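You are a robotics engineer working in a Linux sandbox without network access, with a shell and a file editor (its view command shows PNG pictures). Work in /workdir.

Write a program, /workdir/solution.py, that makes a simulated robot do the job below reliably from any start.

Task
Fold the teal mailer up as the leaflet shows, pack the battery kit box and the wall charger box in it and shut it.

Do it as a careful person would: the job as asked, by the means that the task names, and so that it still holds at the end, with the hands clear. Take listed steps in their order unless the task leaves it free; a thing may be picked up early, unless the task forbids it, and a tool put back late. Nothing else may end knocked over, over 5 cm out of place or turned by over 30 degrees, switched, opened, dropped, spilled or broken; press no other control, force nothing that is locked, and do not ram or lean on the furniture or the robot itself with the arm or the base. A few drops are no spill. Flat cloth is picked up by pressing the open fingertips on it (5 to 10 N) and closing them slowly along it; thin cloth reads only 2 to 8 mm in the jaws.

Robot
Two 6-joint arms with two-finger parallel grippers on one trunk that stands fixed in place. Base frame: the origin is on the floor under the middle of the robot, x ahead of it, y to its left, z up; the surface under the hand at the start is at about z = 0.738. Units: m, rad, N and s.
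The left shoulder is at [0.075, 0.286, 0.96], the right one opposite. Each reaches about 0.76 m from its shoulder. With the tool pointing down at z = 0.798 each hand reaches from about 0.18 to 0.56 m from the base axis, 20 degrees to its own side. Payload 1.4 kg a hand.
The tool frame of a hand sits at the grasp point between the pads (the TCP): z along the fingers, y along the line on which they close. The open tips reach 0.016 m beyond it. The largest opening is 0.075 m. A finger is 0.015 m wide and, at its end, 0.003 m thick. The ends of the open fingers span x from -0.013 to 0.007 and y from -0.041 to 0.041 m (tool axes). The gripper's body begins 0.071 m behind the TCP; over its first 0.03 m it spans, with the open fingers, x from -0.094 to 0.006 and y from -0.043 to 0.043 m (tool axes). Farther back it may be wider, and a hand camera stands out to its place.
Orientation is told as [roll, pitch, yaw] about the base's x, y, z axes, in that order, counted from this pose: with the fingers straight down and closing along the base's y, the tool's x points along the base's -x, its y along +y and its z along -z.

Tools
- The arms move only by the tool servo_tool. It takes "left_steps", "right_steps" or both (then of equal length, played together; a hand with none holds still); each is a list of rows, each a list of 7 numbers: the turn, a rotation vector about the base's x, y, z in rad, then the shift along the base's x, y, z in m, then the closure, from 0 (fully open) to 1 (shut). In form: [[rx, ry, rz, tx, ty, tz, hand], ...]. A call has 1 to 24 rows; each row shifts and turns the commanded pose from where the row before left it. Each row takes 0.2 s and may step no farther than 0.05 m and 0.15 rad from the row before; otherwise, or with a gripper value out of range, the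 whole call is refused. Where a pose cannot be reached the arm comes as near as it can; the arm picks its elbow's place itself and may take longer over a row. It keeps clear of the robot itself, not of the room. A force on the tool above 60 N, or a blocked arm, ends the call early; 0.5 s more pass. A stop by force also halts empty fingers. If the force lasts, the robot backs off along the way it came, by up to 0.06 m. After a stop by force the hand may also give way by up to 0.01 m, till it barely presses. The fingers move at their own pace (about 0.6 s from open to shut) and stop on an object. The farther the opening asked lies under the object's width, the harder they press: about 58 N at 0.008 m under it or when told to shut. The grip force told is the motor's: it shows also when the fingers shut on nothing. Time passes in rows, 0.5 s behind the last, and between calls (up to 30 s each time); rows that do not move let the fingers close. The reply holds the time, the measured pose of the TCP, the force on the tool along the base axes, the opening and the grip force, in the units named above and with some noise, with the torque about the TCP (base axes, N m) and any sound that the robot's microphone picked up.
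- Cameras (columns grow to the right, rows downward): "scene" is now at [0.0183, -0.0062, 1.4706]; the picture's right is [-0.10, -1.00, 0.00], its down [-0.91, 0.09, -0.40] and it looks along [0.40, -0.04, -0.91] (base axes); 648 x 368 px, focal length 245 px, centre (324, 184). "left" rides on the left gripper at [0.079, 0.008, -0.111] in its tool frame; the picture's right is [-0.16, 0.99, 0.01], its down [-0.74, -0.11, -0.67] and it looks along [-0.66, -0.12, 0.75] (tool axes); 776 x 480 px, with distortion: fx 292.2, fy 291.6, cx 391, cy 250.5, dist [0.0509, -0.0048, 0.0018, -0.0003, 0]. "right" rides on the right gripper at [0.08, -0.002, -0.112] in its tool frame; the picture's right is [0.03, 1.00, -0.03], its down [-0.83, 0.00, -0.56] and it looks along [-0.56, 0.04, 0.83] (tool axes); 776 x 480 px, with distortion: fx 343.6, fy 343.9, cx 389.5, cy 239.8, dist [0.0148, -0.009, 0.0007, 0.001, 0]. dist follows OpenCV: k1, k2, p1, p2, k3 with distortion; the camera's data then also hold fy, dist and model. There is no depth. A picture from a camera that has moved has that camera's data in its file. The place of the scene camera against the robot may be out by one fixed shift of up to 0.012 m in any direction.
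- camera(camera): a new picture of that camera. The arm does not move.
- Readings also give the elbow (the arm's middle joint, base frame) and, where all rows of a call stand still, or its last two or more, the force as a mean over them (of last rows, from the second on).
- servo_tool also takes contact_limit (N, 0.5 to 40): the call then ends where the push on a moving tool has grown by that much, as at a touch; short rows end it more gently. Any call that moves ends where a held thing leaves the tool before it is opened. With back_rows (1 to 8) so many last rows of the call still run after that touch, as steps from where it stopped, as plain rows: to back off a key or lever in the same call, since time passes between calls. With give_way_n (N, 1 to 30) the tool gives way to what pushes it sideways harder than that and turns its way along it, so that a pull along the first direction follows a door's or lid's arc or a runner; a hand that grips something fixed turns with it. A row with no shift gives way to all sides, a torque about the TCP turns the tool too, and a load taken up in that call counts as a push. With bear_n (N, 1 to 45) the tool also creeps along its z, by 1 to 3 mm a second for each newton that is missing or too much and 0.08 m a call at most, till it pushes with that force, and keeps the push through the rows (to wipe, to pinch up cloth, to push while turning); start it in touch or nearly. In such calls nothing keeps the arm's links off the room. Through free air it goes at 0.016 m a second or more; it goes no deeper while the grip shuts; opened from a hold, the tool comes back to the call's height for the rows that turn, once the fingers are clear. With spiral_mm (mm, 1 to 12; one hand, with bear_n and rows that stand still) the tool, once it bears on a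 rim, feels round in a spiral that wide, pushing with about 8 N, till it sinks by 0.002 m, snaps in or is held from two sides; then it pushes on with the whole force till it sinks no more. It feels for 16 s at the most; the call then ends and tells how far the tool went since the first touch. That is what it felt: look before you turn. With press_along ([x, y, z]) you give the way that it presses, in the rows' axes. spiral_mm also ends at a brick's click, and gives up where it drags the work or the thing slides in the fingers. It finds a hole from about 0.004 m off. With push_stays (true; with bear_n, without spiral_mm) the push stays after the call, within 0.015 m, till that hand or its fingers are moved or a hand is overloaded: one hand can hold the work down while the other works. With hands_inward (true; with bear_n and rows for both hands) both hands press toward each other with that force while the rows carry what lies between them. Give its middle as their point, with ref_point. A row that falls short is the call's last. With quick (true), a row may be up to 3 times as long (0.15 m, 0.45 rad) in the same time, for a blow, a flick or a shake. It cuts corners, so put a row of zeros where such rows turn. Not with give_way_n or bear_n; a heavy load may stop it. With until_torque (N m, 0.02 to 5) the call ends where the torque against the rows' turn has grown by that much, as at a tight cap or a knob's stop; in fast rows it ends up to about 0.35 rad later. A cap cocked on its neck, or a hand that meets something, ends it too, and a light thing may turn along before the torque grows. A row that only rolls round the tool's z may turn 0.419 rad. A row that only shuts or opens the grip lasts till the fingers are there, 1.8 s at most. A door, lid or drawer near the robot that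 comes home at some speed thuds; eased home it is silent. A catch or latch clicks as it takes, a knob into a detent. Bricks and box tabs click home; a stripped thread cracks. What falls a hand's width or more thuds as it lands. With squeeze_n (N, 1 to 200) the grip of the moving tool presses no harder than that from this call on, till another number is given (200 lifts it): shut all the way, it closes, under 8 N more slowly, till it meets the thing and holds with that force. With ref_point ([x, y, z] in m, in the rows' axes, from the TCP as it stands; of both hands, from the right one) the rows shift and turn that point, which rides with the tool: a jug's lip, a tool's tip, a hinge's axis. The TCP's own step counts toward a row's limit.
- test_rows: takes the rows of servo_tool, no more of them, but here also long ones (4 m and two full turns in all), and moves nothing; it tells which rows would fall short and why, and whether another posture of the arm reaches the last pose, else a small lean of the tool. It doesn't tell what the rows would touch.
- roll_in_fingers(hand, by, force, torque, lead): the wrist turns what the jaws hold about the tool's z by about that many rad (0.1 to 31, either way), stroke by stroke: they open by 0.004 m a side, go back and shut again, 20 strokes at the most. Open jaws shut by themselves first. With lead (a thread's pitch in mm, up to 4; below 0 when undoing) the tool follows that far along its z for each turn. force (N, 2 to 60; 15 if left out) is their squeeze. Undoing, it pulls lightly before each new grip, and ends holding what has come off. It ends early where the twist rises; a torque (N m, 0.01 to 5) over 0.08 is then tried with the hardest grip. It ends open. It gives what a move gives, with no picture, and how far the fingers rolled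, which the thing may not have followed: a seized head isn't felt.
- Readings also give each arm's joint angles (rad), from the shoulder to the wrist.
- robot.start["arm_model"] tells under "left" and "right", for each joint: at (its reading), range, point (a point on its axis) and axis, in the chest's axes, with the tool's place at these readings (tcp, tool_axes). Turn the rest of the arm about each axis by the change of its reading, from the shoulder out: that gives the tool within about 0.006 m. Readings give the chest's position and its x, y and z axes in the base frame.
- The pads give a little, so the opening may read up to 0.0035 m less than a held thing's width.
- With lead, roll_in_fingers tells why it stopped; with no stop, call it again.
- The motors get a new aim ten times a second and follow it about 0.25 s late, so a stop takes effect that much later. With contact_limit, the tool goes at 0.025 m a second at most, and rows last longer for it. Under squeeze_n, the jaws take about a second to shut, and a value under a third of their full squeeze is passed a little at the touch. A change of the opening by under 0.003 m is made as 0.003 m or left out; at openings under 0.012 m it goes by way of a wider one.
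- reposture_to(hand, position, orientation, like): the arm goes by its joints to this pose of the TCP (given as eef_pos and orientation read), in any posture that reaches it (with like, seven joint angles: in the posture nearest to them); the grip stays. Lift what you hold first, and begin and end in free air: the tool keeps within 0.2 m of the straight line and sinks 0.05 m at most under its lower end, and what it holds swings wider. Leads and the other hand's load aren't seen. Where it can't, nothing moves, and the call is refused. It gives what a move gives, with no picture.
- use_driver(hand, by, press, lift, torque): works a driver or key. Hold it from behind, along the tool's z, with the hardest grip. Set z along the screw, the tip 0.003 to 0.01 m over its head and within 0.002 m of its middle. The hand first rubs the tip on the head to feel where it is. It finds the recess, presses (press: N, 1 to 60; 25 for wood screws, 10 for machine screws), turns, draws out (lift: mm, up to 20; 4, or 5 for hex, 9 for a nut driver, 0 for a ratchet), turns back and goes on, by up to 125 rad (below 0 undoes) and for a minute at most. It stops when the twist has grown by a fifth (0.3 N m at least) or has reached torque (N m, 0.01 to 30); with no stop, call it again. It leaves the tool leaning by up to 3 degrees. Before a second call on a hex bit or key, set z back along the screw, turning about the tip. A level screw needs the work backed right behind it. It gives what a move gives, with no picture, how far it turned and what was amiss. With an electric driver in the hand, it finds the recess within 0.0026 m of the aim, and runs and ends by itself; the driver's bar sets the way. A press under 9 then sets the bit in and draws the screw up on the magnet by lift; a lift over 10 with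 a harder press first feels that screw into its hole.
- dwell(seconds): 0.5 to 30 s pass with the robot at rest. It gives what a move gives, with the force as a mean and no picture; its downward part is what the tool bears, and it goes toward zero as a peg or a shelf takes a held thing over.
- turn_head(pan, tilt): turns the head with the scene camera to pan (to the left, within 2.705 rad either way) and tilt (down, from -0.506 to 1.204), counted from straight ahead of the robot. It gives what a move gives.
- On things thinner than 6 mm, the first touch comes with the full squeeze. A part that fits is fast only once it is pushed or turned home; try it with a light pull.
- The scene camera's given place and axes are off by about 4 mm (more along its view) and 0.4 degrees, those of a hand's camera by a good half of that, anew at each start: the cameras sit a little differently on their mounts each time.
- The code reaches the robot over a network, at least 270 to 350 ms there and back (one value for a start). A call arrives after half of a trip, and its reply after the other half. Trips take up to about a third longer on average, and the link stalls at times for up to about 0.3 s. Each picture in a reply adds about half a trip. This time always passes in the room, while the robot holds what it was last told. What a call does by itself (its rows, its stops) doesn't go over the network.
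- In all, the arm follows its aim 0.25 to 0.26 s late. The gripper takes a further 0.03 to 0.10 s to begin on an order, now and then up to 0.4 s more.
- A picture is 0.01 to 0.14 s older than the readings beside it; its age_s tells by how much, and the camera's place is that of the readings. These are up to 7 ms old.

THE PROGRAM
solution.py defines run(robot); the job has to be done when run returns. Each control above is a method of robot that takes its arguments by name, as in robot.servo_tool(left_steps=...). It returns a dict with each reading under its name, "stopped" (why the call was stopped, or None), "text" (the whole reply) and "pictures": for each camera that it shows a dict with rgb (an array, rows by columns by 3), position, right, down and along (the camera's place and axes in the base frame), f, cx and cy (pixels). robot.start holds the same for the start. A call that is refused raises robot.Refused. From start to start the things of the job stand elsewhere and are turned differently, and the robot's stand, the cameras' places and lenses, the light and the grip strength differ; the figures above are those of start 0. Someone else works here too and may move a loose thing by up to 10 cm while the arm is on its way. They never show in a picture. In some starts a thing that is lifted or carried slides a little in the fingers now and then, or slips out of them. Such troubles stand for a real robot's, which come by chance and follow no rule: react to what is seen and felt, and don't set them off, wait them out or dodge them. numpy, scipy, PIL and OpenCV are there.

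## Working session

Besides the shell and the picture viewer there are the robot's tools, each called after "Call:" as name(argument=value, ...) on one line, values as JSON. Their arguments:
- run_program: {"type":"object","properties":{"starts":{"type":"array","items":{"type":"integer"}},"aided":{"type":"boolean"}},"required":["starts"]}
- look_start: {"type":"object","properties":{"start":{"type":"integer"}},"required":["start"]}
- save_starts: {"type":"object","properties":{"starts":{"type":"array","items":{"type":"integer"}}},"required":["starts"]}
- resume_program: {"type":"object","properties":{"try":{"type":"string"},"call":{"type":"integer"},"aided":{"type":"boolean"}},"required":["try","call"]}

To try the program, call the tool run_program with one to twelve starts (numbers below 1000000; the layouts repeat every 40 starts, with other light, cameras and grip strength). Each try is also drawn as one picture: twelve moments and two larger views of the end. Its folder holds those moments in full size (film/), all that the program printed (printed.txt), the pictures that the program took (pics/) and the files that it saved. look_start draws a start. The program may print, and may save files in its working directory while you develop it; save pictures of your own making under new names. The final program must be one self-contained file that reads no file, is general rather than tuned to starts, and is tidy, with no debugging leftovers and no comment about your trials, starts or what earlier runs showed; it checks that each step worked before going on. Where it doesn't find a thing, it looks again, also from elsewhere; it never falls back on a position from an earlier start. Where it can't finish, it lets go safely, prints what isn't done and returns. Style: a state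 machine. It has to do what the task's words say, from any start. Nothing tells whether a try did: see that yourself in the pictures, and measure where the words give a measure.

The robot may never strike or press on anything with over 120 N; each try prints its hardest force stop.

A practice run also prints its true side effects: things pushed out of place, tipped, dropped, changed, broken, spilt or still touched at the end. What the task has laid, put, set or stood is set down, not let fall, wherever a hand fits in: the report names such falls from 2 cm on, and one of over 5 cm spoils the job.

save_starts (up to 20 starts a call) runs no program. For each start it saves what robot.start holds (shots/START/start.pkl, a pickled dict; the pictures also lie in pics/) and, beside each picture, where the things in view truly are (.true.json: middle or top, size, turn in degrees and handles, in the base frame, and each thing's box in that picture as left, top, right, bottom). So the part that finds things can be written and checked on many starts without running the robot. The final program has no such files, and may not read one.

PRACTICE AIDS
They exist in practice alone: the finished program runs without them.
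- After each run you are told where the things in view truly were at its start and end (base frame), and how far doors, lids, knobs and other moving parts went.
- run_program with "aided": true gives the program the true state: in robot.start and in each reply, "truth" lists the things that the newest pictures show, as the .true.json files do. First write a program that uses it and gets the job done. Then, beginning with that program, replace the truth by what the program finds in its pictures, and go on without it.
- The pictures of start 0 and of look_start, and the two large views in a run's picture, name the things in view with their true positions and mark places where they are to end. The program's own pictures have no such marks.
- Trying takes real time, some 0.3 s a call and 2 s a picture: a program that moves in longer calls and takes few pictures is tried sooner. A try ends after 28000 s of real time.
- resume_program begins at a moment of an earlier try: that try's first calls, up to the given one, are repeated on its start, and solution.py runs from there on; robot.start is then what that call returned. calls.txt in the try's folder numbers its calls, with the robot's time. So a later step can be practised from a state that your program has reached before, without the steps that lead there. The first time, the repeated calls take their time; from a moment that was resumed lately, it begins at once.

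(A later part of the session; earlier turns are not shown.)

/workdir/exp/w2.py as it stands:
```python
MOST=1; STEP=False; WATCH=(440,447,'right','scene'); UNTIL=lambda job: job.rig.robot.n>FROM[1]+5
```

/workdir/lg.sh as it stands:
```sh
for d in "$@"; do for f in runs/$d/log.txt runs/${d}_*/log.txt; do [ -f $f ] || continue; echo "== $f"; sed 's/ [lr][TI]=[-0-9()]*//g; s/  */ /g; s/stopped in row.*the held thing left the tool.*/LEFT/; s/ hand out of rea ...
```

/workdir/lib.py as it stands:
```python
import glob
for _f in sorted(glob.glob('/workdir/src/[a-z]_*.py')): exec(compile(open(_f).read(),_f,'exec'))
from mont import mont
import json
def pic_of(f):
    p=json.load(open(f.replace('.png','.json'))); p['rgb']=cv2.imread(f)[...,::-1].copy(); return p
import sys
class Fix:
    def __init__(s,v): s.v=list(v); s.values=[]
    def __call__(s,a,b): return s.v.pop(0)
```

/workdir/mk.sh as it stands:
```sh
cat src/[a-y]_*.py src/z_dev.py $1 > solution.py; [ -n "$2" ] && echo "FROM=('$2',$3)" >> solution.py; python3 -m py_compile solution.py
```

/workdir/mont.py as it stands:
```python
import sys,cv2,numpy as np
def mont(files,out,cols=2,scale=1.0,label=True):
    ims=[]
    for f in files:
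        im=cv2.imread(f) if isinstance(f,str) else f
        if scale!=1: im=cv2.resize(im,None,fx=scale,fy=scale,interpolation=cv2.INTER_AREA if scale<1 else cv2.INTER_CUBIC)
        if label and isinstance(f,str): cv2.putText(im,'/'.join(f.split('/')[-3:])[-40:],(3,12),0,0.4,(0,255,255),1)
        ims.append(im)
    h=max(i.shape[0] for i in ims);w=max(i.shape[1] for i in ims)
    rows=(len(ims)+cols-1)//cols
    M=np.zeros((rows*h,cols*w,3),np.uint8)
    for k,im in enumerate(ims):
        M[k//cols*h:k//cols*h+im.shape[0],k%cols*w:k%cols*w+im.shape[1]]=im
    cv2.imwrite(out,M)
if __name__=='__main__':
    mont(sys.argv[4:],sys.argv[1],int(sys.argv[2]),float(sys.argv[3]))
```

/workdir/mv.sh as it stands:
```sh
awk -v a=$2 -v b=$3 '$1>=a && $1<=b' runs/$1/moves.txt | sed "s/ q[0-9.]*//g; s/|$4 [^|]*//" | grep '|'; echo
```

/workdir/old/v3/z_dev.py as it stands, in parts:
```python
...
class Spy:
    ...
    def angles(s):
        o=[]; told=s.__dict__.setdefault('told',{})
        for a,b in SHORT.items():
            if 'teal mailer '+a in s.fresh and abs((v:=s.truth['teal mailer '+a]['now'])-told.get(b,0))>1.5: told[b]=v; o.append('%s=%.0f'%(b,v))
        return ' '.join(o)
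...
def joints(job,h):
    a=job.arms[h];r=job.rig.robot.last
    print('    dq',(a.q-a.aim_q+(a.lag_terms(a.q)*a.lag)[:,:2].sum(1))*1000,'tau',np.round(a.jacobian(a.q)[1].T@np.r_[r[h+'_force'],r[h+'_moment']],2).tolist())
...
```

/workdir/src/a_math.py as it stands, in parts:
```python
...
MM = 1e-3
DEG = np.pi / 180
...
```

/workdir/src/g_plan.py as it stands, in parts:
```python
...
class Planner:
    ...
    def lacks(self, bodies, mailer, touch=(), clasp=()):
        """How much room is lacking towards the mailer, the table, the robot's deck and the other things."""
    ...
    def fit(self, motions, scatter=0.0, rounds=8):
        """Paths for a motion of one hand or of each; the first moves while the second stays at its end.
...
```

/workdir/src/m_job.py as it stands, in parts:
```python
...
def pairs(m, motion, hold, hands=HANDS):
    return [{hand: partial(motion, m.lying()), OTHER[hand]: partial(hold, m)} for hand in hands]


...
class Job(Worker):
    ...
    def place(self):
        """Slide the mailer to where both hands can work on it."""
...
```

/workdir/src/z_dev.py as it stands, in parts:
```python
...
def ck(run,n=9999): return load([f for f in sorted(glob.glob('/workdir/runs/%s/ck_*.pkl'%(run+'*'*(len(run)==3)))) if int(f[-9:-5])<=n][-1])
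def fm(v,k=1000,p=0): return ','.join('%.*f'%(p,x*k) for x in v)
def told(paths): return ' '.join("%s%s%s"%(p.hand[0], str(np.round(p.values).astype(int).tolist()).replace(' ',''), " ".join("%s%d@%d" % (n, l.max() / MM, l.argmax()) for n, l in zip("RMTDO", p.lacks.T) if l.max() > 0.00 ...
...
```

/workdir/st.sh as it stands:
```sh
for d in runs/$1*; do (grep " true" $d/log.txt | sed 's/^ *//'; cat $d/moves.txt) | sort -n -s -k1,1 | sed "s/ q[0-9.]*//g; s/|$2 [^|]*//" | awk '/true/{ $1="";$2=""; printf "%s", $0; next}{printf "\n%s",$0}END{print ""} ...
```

```bash
cd /workdir && sed -n 330,538p src/h_folds.py
```

```text
    touch = (outer, top, inner, hand + " front ear", hand + " back ear", "table")

    def shape(up, over):
        return m.bent({outer: up, top: (crest := np.interp(over, [0, 45, 90, 145, 180], [0, 20, 55, 78, 85])), inner: over - crest})

    def pushed(up, over, y, force, opening=0.0, roll=lean, **changes):
        now = shape(up, over)
        tips = tips_at(m, hand, now.point(inner, x, side * y), 0, np.interp(up, [0, 90], [first, last]), roll, -opening / 2)
        tips = against(now, inner, -1, tips, opening)
        tips[2, 3] = max(tips[2, 3], m.place[2, 3] + 0.002)
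        return Stop(tips, opening, now.vector(inner, 0, 0, force), now, touch, speed=0.06, **changes)

    def pinched(over, back, front, up=90, **changes):
        now = shape(up, over)
        a, b = now.point(outer, x, side * back, np.interp(over, [115, 145], [-4.5, -1.5])), now.point(inner, x, side * front, -1.5)
        tips = tips_at(m, hand, (a + b) / 2, 0, last, np.arcsin(unit(b - a)[2]) / DEG)
        return Stop(tips, np.linalg.norm(b - a) / MM, -3 * EZ, now, touch, speed=0.05, **changes)

    def rolling(up, over):
        return [pushed(up, over, 227, 0, 70, 50), pushed((up + 87) / 2, over + 12, 227, 1.2, 70, 50),
                pushed(87, max(62, over + 15), 227, 2, 70, 48, then="check_hold"), pushed(89, max(80, over + 18), 227, 2, 70, 42)]

    up, over = m.angles[outer], m.angles[top] + m.angles[inner]
    if over > 85:
        around = pinched(over, 140, 225, up)
        around.force, around.opening = (0, 0, 0), min(around.opening + 10, WIDE)
        begin = [around.shifted(-back * around.pose[:3, 2], exact=back == 0.015) for back in (0.05, 0.015, 0)]
        begin.append(pinched(max(over - 10, 95), 138, 227, (up + 86) / 2))
    elif up >= 32:
        begin = rolling(up, over)
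        begin[:0] = [begin[0].shifted(m.vector(inner, 0, 0, -back), exact=back < 0.02) for back in (0.035, 0.012)]
    else:
        under = pushed(up, over, 238, 0)
        under.pose[2, 3] = max(m.place[2, 3] + 0.0015, under.pose[2, 3] - 0.01)
        before = under.shifted(m.vector("base", 0, side * 0.026, 0))
        begin = [before.shifted(0.03 * EZ), before.shifted(0.011 * EZ, exact=True), replace(before, then="skim"), under,
                 pushed(0, 44, 228, 1), pushed(0, 56, 201, 2), *(pushed(angle, 52, 201, 2.5) for angle in (20, 42, 64)),
                 pushed(84, 49, 202, 2.5, 0, 50), pushed(62, 42, 202, 1), pushed(38, 33, 204, 0), *rolling(40, 34)]
    return [*begin, pinched(105, 135, 230, 86), pinched(125, 131, 235, 86), pinched(140, 127, 240, 88),
            pinched(150, 123, 244, pause=1), *latch(shape(90, 180), hand, x, last)]


def hold_wall(m, pick, hand):
    """Pinch the finished side wall and press it onto the table."""
    tips = tips_at(m, hand, m.point("base", pick(-30, 18), SIDE[hand] * 105, pick(42, 10)), 0, pick(25, 25), 0)
    around = Stop(tips, 32, mailer=m, touch=side_parts(hand))
    shut = replace(around, opening=4, clasp=around.touch)
    return [around.shifted(0.05 * EZ), around, shut, replace(shut, force=-12 * EZ)]


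def lean_lid(m, pick, hand):
    """Push back a lid that hangs over the box."""
    x, y, turn = pick(240, 15), SIDE[hand] * pick(60, 30), (pick(90, 40), pick(30, 25), pick(-35, 20))

    def stop(lid, force=0.0):
        now = m.bent({"lid": lid})
        tips = against(now, "lid", 1, tips_at(m, hand, now.point("lid", x, y), *turn), also=["flap"])
        return Stop(tips, 0, now.vector("lid", 0, 0, -force), now, ("lid", "flap"))

    first, last, off = stop(m.angles["lid"]), stop(-5), m.vector("base", -0.02, 0, 0)
    return [first.shifted(off), first, stop(-8, 1), stop(-20, 2), last, last.shifted(off)]


def twist(m, hand, panel, spot, upright, turn, states):
    """Pinch a panel at a spot, lead it through the states and let go. The turn is the hand's in the upright state."""
    spot = spot[0], SIDE[hand] * spot[1]
    hold = inv(upright.frames[panel]) @ tips_at(m, hand, upright.point(panel, *spot), *turn)
    shut = [Stop(now.frames[panel] @ hold, 0, mailer=now, touch=(panel,)) for now in map(m.bent, states)]
    around = shut[0].shifted(m.point(panel, *spot) - shut[0].pose[:3, 3], opening=40, mailer=m)
    end = replace(shut[-1], opening=36)
    farthest = max(shut, key=lambda stop: stop.mailer.angles[panel])
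    farthest.pause = 4
    return [around.shifted(-0.035 * around.pose[:3, 2], exact=True), around, replace(around, opening=0, pause=2), *shut,
            end, end.shifted(-0.035 * end.pose[:3, 2])]


def twist_wing(m, pick, hand):
    wing, lid = hand + " wing", pick(3, 8)
    return twist(m, hand, wing, (pick(222, 10), 138), m.bent({wing: 0, "lid": 90 - m.angles["back"]}),
                 (90, pick(50, 20), 0), [{wing: angle, "lid": lid} for angle in (pick(20, 12), 45, 70, 90, 108, 80, 55)])


def twist_flap(m, pick, hand, goal=138):
    """Turn the flap as far as the wrist goes; from there the upper fingertip alone pushes it on."""
    lean, y = pick(-8, 12), pick(42, 35)
    states = (3, pick(22, 10)), (0, 45), (lean / 2, 65), (lean, 85), (lean, 100)
    *turned, last = twist(m, hand, "flap", (309, y), m.bent({"flap": 0, "lid": 90 - m.angles["back"]}),
                          (90, pick(25, 35), 0), [{"lid": lid, "flap": flap} for lid, flap in states])[:-2]

    def pushed(angle, force, opening=40, lid=lean, **changes):
        now = m.bent({"lid": lid, "flap": angle})
        tips = pose(now.point("flap", 309, SIDE[hand] * y, -1.5), last.pose[:3, :3]) @ pose([0, SIDE[hand] * -opening / 2 * MM, 0])
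        return Stop(against(now, "flap", -1, tips, opening, finger=SIDE[hand]), opening, now.vector("flap", 0.3 * force, 0, force),
                    now, ("flap",), speed=0.05, **changes)

    sprung = pushed(kept(goal), 0, lid=2)
    return [*turned, replace(last, pause=0), pushed(102, 4, 16), pushed(108, 4), pushed(goal - 14, 4.5), pushed(goal, 5, exact=True),
            pushed(105, 1, lid=lean / 2), sprung, sprung.shifted(-0.045 * last.pose[:3, 2])]


def lead_wings(m, pick, hand):
    """Together with the other hand: press the wings in and bring the lid down till they are between the side walls."""
    wing, inboard, tilts = hand + " wing", pick(62, 12), (pick(15, 30), pick(35, 30))

    def stop(lid, angle, inward=3.0, down=3.0):
        now = m.bent({"lid": lid, "left wing": angle, "right wing": angle})
        return astride(now, hand, ("lid", 254, inboard), (wing, 233, np.interp(lid, [55, 74], [130, 110])), np.interp(lid, [0, 60], tilts),
                       force=now.vector(wing, 0, 0, inward) - down * EZ, touch=(wing, "flap", "lid"))

    lid, away = m.angles["lid"], m.vector("base", 0, SIDE[hand], 1)
    first, last = stop(lid, m.angles[wing], 0, 0), stop(62, 89, 0, 0)
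    return [first.shifted(0.025 * away), first.shifted(0.008 * away, exact=True), first, stop(lid + 3, 80, 1.5, 0.5),
            stop(lid + 8, 102, 3, 2), stop(22, 102), stop(36, 102), stop(55, 100), stop(74, 93, 1, 2.5), last,
            last.shifted(0.03 * away)]


def hold_rim(m, pick, hand):
    """Press on the top of the side wall, next to the wing."""
    tips = tips_at(m, hand, m.point("base", pick(15, 15), SIDE[hand] * 102.5, 72), pick(0, 30), pick(20, 25), pick(38, 12))
    down = Stop(tips, mailer=m, touch=(*side_parts(hand), hand + " wing", "lid"), speed=0.05)
    return [down.shifted(m.vector("base", 0, SIDE[hand] * 0.025, 0.025)),
            down.shifted(m.vector("base", 0, SIDE[hand] * 0.002, 0.008), exact=True), down, replace(down, force=-16 * EZ)]


def tuck_flap(m, pick, hand):
    """One finger bends the flap in while the other brings the lid down and presses it shut."""
    y, tilt, shut = pick(10, 35), pick(25, 25), 180 - m.angles["back"]

    def stop(above, flap, inward=0.0, down=0.0, **changes):
        return astride(m.bent({"lid": shut - above, "flap": flap}), hand, ("flap", 308, y), ("lid", 238, y), tilt,
                       force=m.vector("base", inward, 0, -down), **changes)

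    def pressed(above, force=0.0, **changes):
        now = m.bent({"lid": shut - above, "flap": 95})
        tips = tips_at(m, hand, now.point("lid", 238, SIDE[hand] * y, -1.5), 90, tilt, -8 - above, 27)
        return Stop(against(now, "lid", -1, tips, 54, finger=SIDE[hand]), 54, -force * EZ, now, ("lid", "flap", "front"),
                    speed=0.05, trimmed=False, **changes)

    # Only friction holds the lid down, and it may spring up meanwhile.
    above, flap = min(shut - m.angles["lid"], 43), m.angles["flap"]
    sprung, last = stop(60, flap), pressed(0)
    return [sprung.shifted(0.025 * EZ), sprung, stop(above + 3, flap, then="steady"), stop(above, flap + 3, 0, 1),
            stop(41, 100, 2, 2), stop(39, 119, 4, 3, then="steady"), stop(31, 119, 4, 3.5, then="steady"),
            stop(22, 117, 4, 3.5), pressed(14, 4), pressed(7, 6),
            pressed(0, 12, pause=3), last, last.shifted(0.04 * EZ)]


def press_lid(m, pick, hand):
    """Press a lid whose flap is in the box all the way down."""
    y, turn, shut = SIDE[hand] * pick(0, 30), (pick(70, 50), pick(20, 25), pick(-8, 20)), 183 - m.angles["back"]

    def stop(lid, force=0.0, **changes):
        now = m.bent({"lid": lid, "flap": 88 + 0.6 * (shut - lid)})
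        tips = against(now, "lid", -1, tips_at(m, hand, now.point("lid", 245, y), *turn))
        return Stop(tips, 0, -force * EZ, now, ("lid", "flap", "front"), speed=0.05, **changes)

    first, last = stop(m.angles["lid"]), stop(shut)
    return [first.shifted(0.04 * EZ), first.shifted(0.015 * EZ, exact=True), first, stop(shut, 4), stop(shut, 12, pause=5),
            last, last.shifted(0.05 * EZ)]


def lift_lid(m, pick, hand, goal=38):
    """Raise the lid again with one finger under the edge of its flap."""
    y, tilt, roll = SIDE[hand] * pick(25, 35), pick(22, 25), pick(-45, 10)

    def stop(lid, under, force=0.0, **changes):
        now = m.bent({"lid": lid})
        tips = tips_at(m, hand, now.point("flap", 327, y, 1.5), 90, tilt, roll, -WIDE / 2) @ pose(under * MM * EZ)
        return Stop(tips, WIDE, force * EZ, now, ("flap",), speed=0.05, **changes)

    lid, below = m.angles["lid"], m.vector("base", -0.008, 0, -0.008)
    return [stop(lid, -30).shifted(below), stop(lid, -8, exact=True).shifted(below), stop(lid, 18).shifted(below),
            *(stop(angle, 18, 1.5) for angle in np.linspace(lid, goal, 4)), stop(goal, -25)]


def shift_carton(m, goal, packing, carton, pick, hand):
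    """Go down beside a box, and later down to its goal. The hand heads along their x; to pack, it leans back from the lid."""
    tilt, height = pick(33, 7) if packing else pick(15, 40), 0.09 if m.contains(goal[:3, 3]) else 0.035
    low = max(0.005 + 0.005 * np.sin(abs(tilt) * DEG), carton.size[2] - 0.017)
    hold = pose([0.006 * np.tan(tilt * DEG) - 0.003, 0, low], attitude(0, tilt))
    around = Stop(carton.place @ hold, WIDE, mailer=m, touch=(carton.name, "table"), speed=0.06)
    there = replace(around, pose=goal @ hold, opening=carton.size[1] / MM + 8, touch=(*CARTONS, *NAMES, "table"))
    return [around.shifted(0.05 * EZ), around.shifted(0.032 * EZ, exact=True), replace(around, exact=True),
            there.shifted(height * EZ), there]


def nudge_carton(m, goal, carton, pick, hand):
    """With shut fingers, push a box that lies too near the robot's deck for a grip away from it."""
    way = unit(goal[:3, 3] - carton.place[:3, 3])
    behind = 0.008 * EZ - way / (2 * np.abs(way @ carton.place[:3, :3]) / (carton.size + 0.016)).max()
    turn = attitude(-SIDE[hand] * pick(80, 60), pick(15, 30), -SIDE[hand] * pick(25, 25))
    first, last = (Stop(pose(place[:3, 3] + behind, turn), mailer=m, touch=(carton.name, "table"), speed=0.05)
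                   for place in (pose(-0.008 * way) @ carton.place, goal))
    return [first.shifted(0.06 * EZ + 0.02 * way), first.shifted(0.028 * EZ, exact=True), first, last,
            last.shifted(-0.006 * way), last.shifted(0.06 * EZ)]


def draw_carton(m, goal, carton, pick, hand):
    """Hook both fingertips over the far edge of a box that lies too far off for a grip, and draw it nearer."""
    far = far_side(carton, hand)
    hold = pose(carton.size * (far / 2 + EZ), attitude(np.arctan2(far[1], far[0]) / DEG, pick(32, 20))) @ pose([-0.006, 0, 0.011])
    opening, beyond = 0.5 * (carton.size[1::-1] @ np.abs(far[:2])) / MM, pose(0.007 * far)

    def stop(u, off=np.eye(4), force=(0, 0, 0)):
        return Stop(blend(carton.place, goal, u) @ off @ hold, opening, force, m, (carton.name, "table"), speed=0.05)

    first, last, pull = stop(0, beyond), stop(1, beyond), unit(goal[:3, 3] - carton.place[:3, 3]) - EZ
    return [first.shifted(0.045 * EZ), first.shifted(0.02 * EZ, exact=True), replace(first, then="steady"),
            *(stop(u, force=pull) for u in (0, 0.5, 1)), last, last.shifted(0.045 * EZ)]
```

```bash
cd /workdir && sh lg.sh 180_start124 | cut -c1-230 | awk '/^465/{p=1} p'; ls runs/180_start124 | grep ck_ | tr '\n' ' '
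```

```text
465 PLAN fold_side r[7,17,34,53] l[-13,35,36,28,7]M6@1 B6@0
 [480] heard: click, click > 0.72 rO=90
489 PLAN drag l[-30,42,25] > 0.68 @425,69/-0.7
 [581] LEFT
!! pack: LEFT > 0.70
 box w 384,-399 -91 was 382,-401 0 > 0.67
640 PLAN twist_wing l[3,222,50,20] r[-30,42,25] > 0.69 lW=56
657 PLAN twist_wing r[2,222,50,20] l[-30,43,35] > 0.70 rW=53
673 PLAN twist_flap l[-19,76,22,7]R8@14 r[-21,48,48] B3@13 > 0.73 @430,65/-1.6 flap=53
696 PLAN lead_wings l[62,11,34] r[61,10,34] > 0.78 @411,64/-2.7 lid=47 lW=86 rW=78(88)
713 PLAN tuck_flap r[6,41] l[15,0,20,38] > 0.78 @422,61/4.9 lid=70 flap=43 rW=88
737 PLAN drag l[17,-12,29,33] r[15,0,20,38] > 0.86 @419,81/-13.2 lid=61
755 PLAN drag l[14,7,19,35] r[17,-5,22,33] > 0.82 @419,66/8.1 lid=57
772 PLAN lift_lid l[25,22,-45] r[15,0,20,38] > 0.76 lid=35
788 PLAN drag l[15,0,20,38] r[11,9,8,35] > 0.70 @407,79/-6.2 rW=80(88)
804 PLAN drag l[15,0,20,38] r[16,-4,23,35] > 0.71 @428,71/2.4 rW=88
821 PLAN tuck_flap l[-24,50]R15@0 r[15,0,20,38] > 0.79 @425,71/2.2 lid=72 flap=49
846 PLAN lift_lid r[25,30,-51] l[15,0,20,38] > 0.74 @428,71/2.3 lid=36 flap=45
866 PLAN tuck_flap l[-24,50]R12@0 r[15,0,20,38] > 0.81 lid=71 flap=49
889 PLAN lift_lid r[25,23,-50] l[15,0,20,38] > 0.73 @429,70/2.4 lid=37
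906 PLAN tuck_flap l[-24,50]R11@0 r[15,0,20,38] > 0.81 @426,71/2.2 lid=72 flap=49
930 PLAN lift_lid r[25,24,-51] l[15,0,20,38] > 0.75 lid=36 flap=44
947 PLAN tuck_flap l[-24,50]R13@0 r[15,0,20,38] > 0.81 lid=72 flap=48
973 PLAN lift_lid r[25,23,-50] l[15,0,20,38] > 0.74 lid=36
989 PLAN tuck_flap l[-24,50]R13@0 r[15,0,20,38] > 0.81 lid=72 flap=48
1014 PLAN lift_lid r[25,23,-50] l[15,0,20,38] > 0.74 lid=37
Not done: tuck flap did not work, so the mailer is not folded, packed and shut.
END done 1038 real 2719 cpu 240
ck_0039_.pkl ck_0079_.pkl ck_0126_.pkl ck_0145_.pkl ck_0162_.pkl ck_0181_.pkl ck_0198_.pkl ck_0216_.pkl ck_0233_.pkl ck_0251_.pkl ck_0267_.pkl ck_0279_.pkl ck_0299_.pkl ck_0325_.pkl ck_0340_.pkl ck_0358_.pkl ck_0373_.pkl ck_0391_.pkl ck_0408_.pkl ck_0423_.pkl ck_0435_.pkl ck_0465_.pkl ck_0489_.pkl ck_0504_.pkl ck_0551_.pkl ck_0581_.pkl ck_0600_.pkl ck_0640_.pkl ck_0657_.pkl ck_0673_.pkl ck_0696_.pkl ck_0713_.pkl ck_0737_.pkl ck_0755_.pkl ck_0772_.pkl ck_0788_.pkl ck_0804_.pkl ck_0821_.pkl ck_0846_.pkl ck_0866_.pkl ck_0889_.pkl ck_0906_.pkl ck_0930_.pkl ck_0947_.pkl ck_0973_.pkl ck_0989_.pkl ck_1014_.pkl ck_1033_.pkl ck_1038_.pkl 
```

```bash
cd /workdir && cat > tmp/a.py <<'E'
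from lib import *
import time
for run,n,mo,ho in (('180_start124',673,twist_flap,hold_wall),('180_start124',713,tuck_flap,hold_rim),('180_start124',821,tuck_flap,hold_rim),('180_start124',866,tuck_flap,hold_rim),('180_start92',680,tuck_flap,hold_rim),('180_start93',590,tuck_flap,hold_rim),('180_start114',645,tuck_flap,hold_rim)):
    job=ck(run,n); m=job.mailer
    print(run,n,fm(m.place[:3,3]),round(m.heading/DEG,1),{k:round(v) for k,v in m.angles.items() if k in('lid','flap','back')})
    for motions in pairs(job.mailer,mo,ho):
            t=time.time(); paths,lack,cost=job.planner.fit(motions)
            print('   ',told(paths),'lack %.1f cost %.1f'%(lack/MM,cost), (paths[0].lacks[:,0]/MM).round(0), paths[0].joints[0].round(1))
a=job.arms['left']; print(a.low,a.high)
E
python3 - < tmp/a.py; grep -h "^cal" runs/180_start124/log.txt | cut -c1-200; sh mv.sh 180_start124 713 733 x | cut -c1-170;  sh mv.sh 180_start124 866 886 x | cut -c1-170;
```

```text
180_start124 673 428,68,736 -1.0 {'back': 90, 'lid': 2, 'flap': -1}
    l[-8,42,22,25]R26@14 r[-30,42,25]M16@2 lack 27.0 cost 52.6 [-22. -27. -27. -29. -27. -11.  -2.  14.  16.  19.  21.  22.  21.  17.  27.] [ 0.4  0.3  1.4  0.9  1.3 -1.2]
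    r[-9,46,20,17] l[-39,35,30]M6@2 lack 6.8 cost 19.4 [ -7. -12. -12. -16. -34. -34. -27.  -4.  -2.  -0.   1.   2.   1.  -2.   3.] [ 0.7  0.7  0.7  1.2  1.6 -0.9]
180_start124 713 411,64,736 -2.7 {'back': 90, 'lid': 49, 'flap': 54}
    l[-24,49]R7@0 r[15,0,20,38] lack 7.5 cost 7.9 [  7.   3. -20. -22. -15.  -4.   3.   7.  -8. -12. -17. -17. -19.] [ 0.3  0.8  1.   1.5  0.6 -1.1]
    r[6,41] l[15,0,20,38] lack 0.8 cost 0.9 [  1.  -6. -31. -33. -30. -21. -16. -12. -25. -22. -12. -31. -34.] [ 0.6  1.   0.6  1.4  0.8 -0.7]
180_start124 821 428,71,736 2.4 {'back': 90, 'lid': 42, 'flap': 43}
    l[-24,50]R15@0 r[15,0,20,38] lack 15.3 cost 13.0 [ 15.  10. -17. -19. -17.  -6.   1.   4. -10. -13. -16. -17. -20.] [ 0.3  0.9  0.7  1.7  0.6 -1. ]
    r[40,50]R21@0 l[15,0,20,38] lack 21.7 cost 16.2 [ 22.   9. -17. -20. -25. -14.  -9.  -5. -18. -21. -12. -26. -28.] [ 0.5  1.1  0.4  1.7  0.6 -0.9]
180_start124 866 428,71,736 2.3 {'back': 90, 'lid': 37, 'flap': 45}
    l[-24,50]R12@0 r[15,0,20,38] lack 13.0 cost 11.1 [ 13.   8. -18. -19. -17.  -6.   1.   4. -10. -13. -16. -18. -20.] [ 0.3  0.9  0.8  1.6  0.6 -1. ]
    r[40,50]R16@0 l[15,0,20,38] lack 16.3 cost 12.0 [ 16.   5. -18. -20. -25. -14.  -9.  -5. -18. -21. -12. -26. -28.] [ 0.5  1.1  0.4  1.6  0.6 -0.9]
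180_start92 680 426,76,747 13.4 {'back': 90, 'lid': 50, 'flap': 75}
    l[10,25] r[15,0,20,38] lack -2.6 cost 0.0 [ -6. -10. -34. -33. -25. -13.  -7.  -3. -18. -21. -21. -25. -29.] [ 0.4  0.6  1.2  1.3  1.1 -0.8]
    r[0,49] l[15,0,20,38] lack 1.0 cost 2.0 [  1.  -6. -25. -27. -29. -22. -15. -10. -26. -23. -17. -27. -27.] [ 0.6  1.   0.6  1.4  0.7 -1. ]
180_start93 590 413,78,731 -1.1 {'back': 90, 'lid': 46, 'flap': 71}
    l[-22,27]R3@7 r[15,0,20,38] lack 3.3 cost 3.0 [  2.  -3. -27. -34. -22.  -9.  -2.   3. -15. -19. -20. -24. -28.] [ 0.5  0.7  1.   1.4  1.  -1.1]
    r[11,32] l[15,0,20,38] lack 0.3 cost 0.4 [  0.  -6. -32. -33. -31. -26. -20. -16. -26. -24. -16. -34. -34.] [ 0.7  1.   0.6  1.4  1.  -0.7]
180_start114 645 431,81,725 -1.3 {'back': 90, 'lid': 45, 'flap': 75}
    l[-16,20] r[15,0,20,38] lack 1.0 cost 1.2 [  0.  -5. -28. -34. -25. -12.  -4.   1. -18. -22. -21. -27. -31.] [ 0.5  0.7  1.   1.4  1.1 -1. ]
    r[13,36] l[15,0,20,38] lack -0.2 cost 0.5 [ -0.  -7. -33. -33. -31. -27. -22. -18. -27. -24. -17. -34. -34.] [ 0.6  1.   0.6  1.4  1.  -0.8]
[-2.6 -1.5  0.  -1.5  0.  -2.1] [3.  2.1 3.1 1.5 3.1 2.1]
cal [0.4 0.3 0.2 0.6 0.4 0.3 0.5 0.1] [0.3 0.3 0.3 0.2 0.3 0.3 0.5 0.2]
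716 |l 15,105,80 e-0.5,0.1,-0.4 F0,1,2 p0,0,0 w0.0
717 |l 16,102,76 e0.9,-0.8,3.6 F-0,0,21 p0,0,-16 w0.0
720 |l 16,101,76 e0.9,-1.0,3.6 F-2,3,21 p0,0,-16 w0.0 |r -40,-4,151 e-1.8,1.7,1.3 F3,2,1 p0,0,0 w64.2
722 |l 14,100,74 e-1.4,-2.6,2.2 F2,0,19 p-2,0,-16 w0.0 |r -37,-15,109 e-7.3,-9.0,-15.7 F-4,-1,2 p4,-0,-3 w41.9
726 |l 14,100,74 e-1.3,-2.8,2.3 F2,0,20 p-2,0,-16 w0.0 |r -17,-5,131 e18.9,0.9,21.1 F-0,0,2 p4,-0,-4 w41.6
730 |l 16,99,75 e1.3,-3.2,3.5 F-2,2,22 p0,0,-16 w0.0 |r -62,-8,109 e0.6,-1.8,-0.8 F-1,0,-1 p0,0,0 w53.6
731 |l 16,128,97 e1.5,0.9,0.3 F1,-1,-2 p0,0,0 w0.0

869 |r 13,-103,79 e-2.2,1.1,-0.7 F-3,-2,1 p0,0,0 w0.0
872 |r 12,-100,74 e-3.5,2.3,2.5 F-1,-1,20 p0,0,-16 w0.0
875 |l -35,-26,158 e-0.9,-1.6,-0.3 F4,0,0 p0,0,0 w65.8 |r 12,-100,74 e-3.4,2.4,2.3 F-1,-1,20 p0,0,-16 w0.0
876 |l -17,-12,121 e13.4,11.6,-3.7 F-0,0,2 p4,-0,-3 w40.0 |r 10,-101,73 e-4.6,2.0,0.7 F0,-2,19 p-2,0,-16 w0.0
879 |l -38,-25,108 e-1.8,-0.5,-2.9 F1,-0,3 p4,-0,-4 w40.0 |r 10,-101,73 e-4.5,2.0,0.7 F2,-3,19 p-2,0,-16 w0.0
882 |l -61,-26,112 e1.4,-1.6,0.8 F0,-1,-2 p0,0,0 w52.5 |r 12,-100,74 e-3.5,2.9,2.2 F-2,-1,19 p0,0,-16 w0.0
883 |r 15,-128,96 e0.2,-0.4,-1.0 F2,2,-2 p0,0,0 w0.0
```

```bash
cd /workdir && cat src/z_dev.py | cut -c1-330 | sed -n 70,113p; echo "MOST=1; STEP=True; WATCH=(874,899,'right','scene'); UNTIL=lambda job: job.rig.robot.n>FROM[1]+5" > exp/w2.py; sh mk.sh exp/w2.py 180_start124 866
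```

```text
    def _(old,s,*c,**k):
        t=time.process_time(); name=next(iter(c[0].values())).func.__name__; lim=k.pop('limit',None); p=old(s,*c,limit=9,**k); l=s.planner.lacks_of(p); b=l[-len(p[0].stops):]
        if name not in ('watch','look_at','shift_carton') or l.max()>0.004: log('%d PLAN'%S.n,name,told(p),'B%d@%d'%(b.max()/MM,b.argmax()) if b.max()>.003 else '','%.0fs'%(time.process_time()-t))
        if l.max()>(lim or old.__kwdefaults__['limit']): raise Cramped("there is no room for a motion")
        return p
    @hook(Rig,'move')
    def _(old,s,paths,**k):
        if STEP and WATCH[0]<=S.n<WATCH[1] and len(next(iter(paths.values())))>1:
            for i in range(len(next(iter(paths.values())))): s.move({h:p[i:i+1] for h,p in paths.items()},**k)
            return
        try: old(s,paths,**k)
        finally:
            B=inv(job.mailer.lying().place)
            with open('moves.txt','a') as f: f.write('%d'%S.n+''.join(' |%s %s e%s F%s p%s w%.1f q%.2f'%(h[0],fm((B@a.tip)[:3,3]),fm(B[:3,:3]@gap(a.goal,a.tip)[0],p=1),fm(B[:3,:3]@a.force,1),fm(B[:3,:3]@a.push,1),a.width*1000,a.q[2]) for h,a in s.arms.items() if h in paths or np.any(a.push))+'\n')
        if WATCH[0]<=S.n<WATCH[1]:
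            for c in WATCH[2:]: s.look(c)
            t=S.truth.get('teal mailer back wall'); log('   %d true'%S.n,'@%s/%.0f'%(fm(t['pivot']),np.arctan2(t['axis'][0],-t['axis'][1])/DEG) if t and t['n']>S.n-3 else '',*['%s=%.0f'%(SHORT[n],S.truth[t]['now']) for n,t in TRUE.items() if t in S.truth and S.truth[t]['n']>S.n-3 and abs(S.truth[t]['now']-job.mailer.angles[n])>3
    @hook(Worker,'spot_cartons')
    def _(old,s,*a):
        was=dict(s.things); r=old(s,*a)
        for c in s.cartons:
            if c.name not in was or np.linalg.norm(gap(c.place,was[c.name].place)[0])>0.006 or abs(np.sin(c.heading-was[c.name].heading))>0.1: log('  box',c.name[0],fm(c.place[:2,3]),'%.0f'%(c.heading/DEG),'was %s %.0f'%(fm(was[c.name].place[:2,3]),was[c.name].heading/DEG) if c.name in was else '')
        return r
    @hook(Arm,'calibrate')
    def _(old,s,*a): s.fit=old(s,*a)
    @hook(Worker,'calibrate')
    def _(old,s):
        old(s); log('cal',*[np.round(a.fit,1) for a in s.arms.values()])
WATCH=(0,0); UNTIL=lambda job:False; SETUP=lambda job:None
def run(robot):
    if robot.start.get('time_s',9)>1:
        f=glob.glob('/workdir/runs/%s/ck_%04d*.pkl'%FROM) or glob.glob('/workdir/runs/%s*/ck_%04d*.pkl'%FROM)
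        job=load(f[-1],robot); log('resumed',f[-1])
    else: job=Job(Spy(robot))
    instrument(job); S=job.rig.robot; saved=S.n; t0=time.time(); r0=job.tries['recovering']
    try:
        SETUP(job)
        while job.state!='done' and not UNTIL(job) and job.tries['recovering']<r0+MOST:
            job.step()
            if S.n>saved:
                saved=S.n; pickle.dump((S.n,plain(job)),open('ck_%04d_.pkl'%S.n,'wb'))
    except Exception: log(traceback.format_exc()[-900:])
    log('END',job.state,S.n,'real %.0f cpu %.0f'%(time.time()-t0,time.process_time()))
MOST=4; STEP=False
```

Call:
resume_program(try="180_start124", call=866, aided=true)

```text
start 124: the program ran to its end; ended at 1898 s after 42 calls; force stops 0; side effects: none; picture: runs/182_start124/film.png
truly, at the start (base frame, m): teal mailer middle [0.393, 0.126, 0.741], turned -85.0 degrees; battery kit box middle [0.324, -0.21, 0.748], turned 74.0 degrees; teal mailer inside top [0.397, 0.127, 0.743], turned -85.0 degrees; wall charger box middle [0.576, -0.09, 0.752], turned 21.0 degrees; teal mailer right inner wall middle [0.413, -0.091, 0.741], turned to 0.0 degrees (shut 90.0, open 0.0); teal mailer front wall middle [0.293, 0.117, 0.741], turned to 0.0 degrees (shut 90.0, open 0.0); teal mailer right wall top middle [0.41, -0.054, 0.741], turned to 0.0 degrees (shut 90.0, open 0.0); camera module middle [0.481, -0.26, 0.758], turned -94.0 degrees; teal mailer right front ear middle [0.306, -0.017, 0.741], turned to -0.0 degrees (shut 90.0, open 0.0); teal mailer right outer wall middle [0.406, -0.016, 0.741], turned to 0.0 degrees (shut 90.0, open 0.0); camera module middle [0.477, -0.311, 0.758], turned -94.0 degrees; teal mailer left front ear middle [0.281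, 0.251, 0.741], turned to -0.0 degrees (shut 90.0, open 0.0); earpiece middle [0.533, -0.264, 0.757], turned -94.0 degrees; teal mailer left outer wall middle [0.38, 0.269, 0.741], turned to 0.0 degrees (shut 90.0, open 0.0); vibration motor middle [0.529, -0.317, 0.757], turned -94.0 degrees; teal mailer right back ear middle [0.505, 0.001, 0.741], turned to 0.0 degrees (shut 90.0, open 0.0)
truly, at the end (base frame, m): teal mailer middle [0.424, 0.075, 0.741], turned -88.0 degrees; teal mailer left wall top middle [0.42, 0.18, 0.81], turned to 94.2 degrees (shut 90.0, open 0.0); teal mailer right wall top middle [0.427, -0.03, 0.81], turned to 85.9 degrees (shut 90.0, open 0.0); teal mailer left lid wing middle [0.414, 0.172, 0.805], turned to 88.7 degrees (shut 90.0, open 0.0); teal mailer right lid wing middle [0.422, -0.023, 0.805], turned to 88.2 degrees (shut 90.0, open 0.0); teal mailer lid middle [0.427, 0.075, 0.83], turned to 71.2 degrees (shut 90.0, open 0.0); teal mailer left outer wall middle [0.42, 0.183, 0.776], turned to 89.6 degrees (shut 90.0, open 0.0); teal mailer left inner wall middle [0.42, 0.176, 0.776], turned to 85.2 degrees (shut 90.0, open 0.0); teal mailer right outer wall middle [0.428, -0.034, 0.776], turned to 89.7 degrees (shut 90.0, open 0.0); teal mailer right inner wall middle [0.427, -0.027, 0.777], turned to 94.3 degrees (shut 90.0, open 0.0); teal mailer tuck flap middle [0.338, 0.072, 0.834], turned to 47.8 degrees (shut 90.0, open 0.0); teal mailer back wall middle [0.489, 0.077, 0.776], turned to 91.1 degrees (shut 90.0, open 0.0); teal mailer front wall middle [0.358, 0.072, 0.775], turned to 90.9 degrees (shut 90.0, open 0.0); earpiece middle [0.533, -0.264, 0.757], turned -94.0 degrees; logic board middle [0.604, -0.258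, 0.757], turned -94.0 degrees; charging port board middle [0.6, -0.31, 0.757], turned -94.0 degrees
truly, parts that move: teal mailer right inner wall turns from 90 (shut) to 0 (open) degrees: 0 at the start, 0 to 132 on the way, 94.3 at the end; teal mailer front wall turns from 90 (shut) to 0 (open) degrees: 0 at the start, 0 to 148.3 on the way, 90.9 at the end; teal mailer right wall top turns from 90 (shut) to 0 (open) degrees: 0 at the start, -0.4 to 86.1 on the way, 85.9 at the end; teal mailer right front ear turns from 90 (shut) to 0 (open) degrees: -0 at the start, -27.4 to 158.2 on the way, 89.6 at the end; teal mailer right outer wall turns from 90 (shut) to 0 (open) degrees: 0 at the start, -4.7 to 90.4 on the way, 89.7 at the end; teal mailer left front ear turns from 90 (shut) to 0 (open) degrees: -0 at the start, -27 to 157.8 on the way, 89.6 at the end; teal mailer left outer wall turns from 90 (shut) to 0 (open) degrees: 0 at the start, -5 to 91.9 on the way, 89.6 at the end; teal mailer right back ear turns from 90 (shut) to 0 (open) degrees: 0 at the start, -27.5 to 152.1 on the way, 89.6 at the end
```

```bash
cd /workdir && sh lg.sh 182 | grep -v true; sh st.sh 182 r | cut -c1-200; ls runs/182*/pics | tr '\n' ' ' | cut -c1-700
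```

```text
== runs/182_start124/log.txt

resumed /workdir/runs/180_start124/ck_0866_.pkl
866 PLAN tuck_flap l[-24,50]R12@0 r[15,0,20,38]
END clear 908 real 98 cpu 10
876 |l -2,-27,175 e0.2,-0.8,-2.8 F5,-0,1 p0,0,0 w65.8   @490,77,741/2 lT=94 rT=85 rI=94
879 |l -37,-25,157 e-2.5,-1.1,-1.0 F4,-1,0 p0,0,0 w65.8   @490,77,741/2 lid=45 lT=94 rT=85 rI=94
883 |l -37,-22,149 e1.4,1.5,-2.6 F4,-1,0 p0,0,-1 w65.8   @490,77,741/2 lid=48 flap=49 lT=94 rT=85 rI=94
886 |l -24,-19,130 e10.3,5.3,-1.2 F4,-1,-0 p2,-0,-2 w48.9   @490,77,741/2 lid=69 flap=51 lT=94 rT=86 rI=94
889 |l -15,-13,125 e15.1,10.8,0.1 F0,0,1 p4,-0,-3 w41.9   @490,77,741/2 lid=71 flap=51 lT=94 rT=86 rI=94
895 |l -41,-27,108 e-4.8,-2.7,-3.0 F0,0,3 p4,-0,-4 w41.9   @490,77,741/2 lid=81 flap=51 lT=94 rT=86 rI=94
901 |l -63,-24,112 e-0.2,-0.3,1.2 F-0,-1,-2 p0,0,0 w54.3 
932_scene.json 932_scene.png 934_scene.json 934_scene.png 943_right.json 943_right.png 944_scene.json 944_scene.png 946_right.json 946_right.png 947_scene.json 947_scene.png 950_right.json 950_right.png 951_scene.json 951_scene.png 953_right.json 953_right.png 954_scene.json 954_scene.png 956_right.json 956_right.png 957_scene.json 957_scene.png 962_right.json 962_right.png 963_scene.json 963_scene.png 972_left.json 972_left.png 973_right.json 973_right.png 974_scene.json 974_scene.png 
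```

```bash
cd /workdir && P=runs/182_start124/pics; python3 mont.py tmp/m.png 3 0.62 $P/943_right.png $P/946_right.png $P/950_right.png $P/953_right.png $P/956_right.png $P/962_right.png
```

```text
(no output)
```

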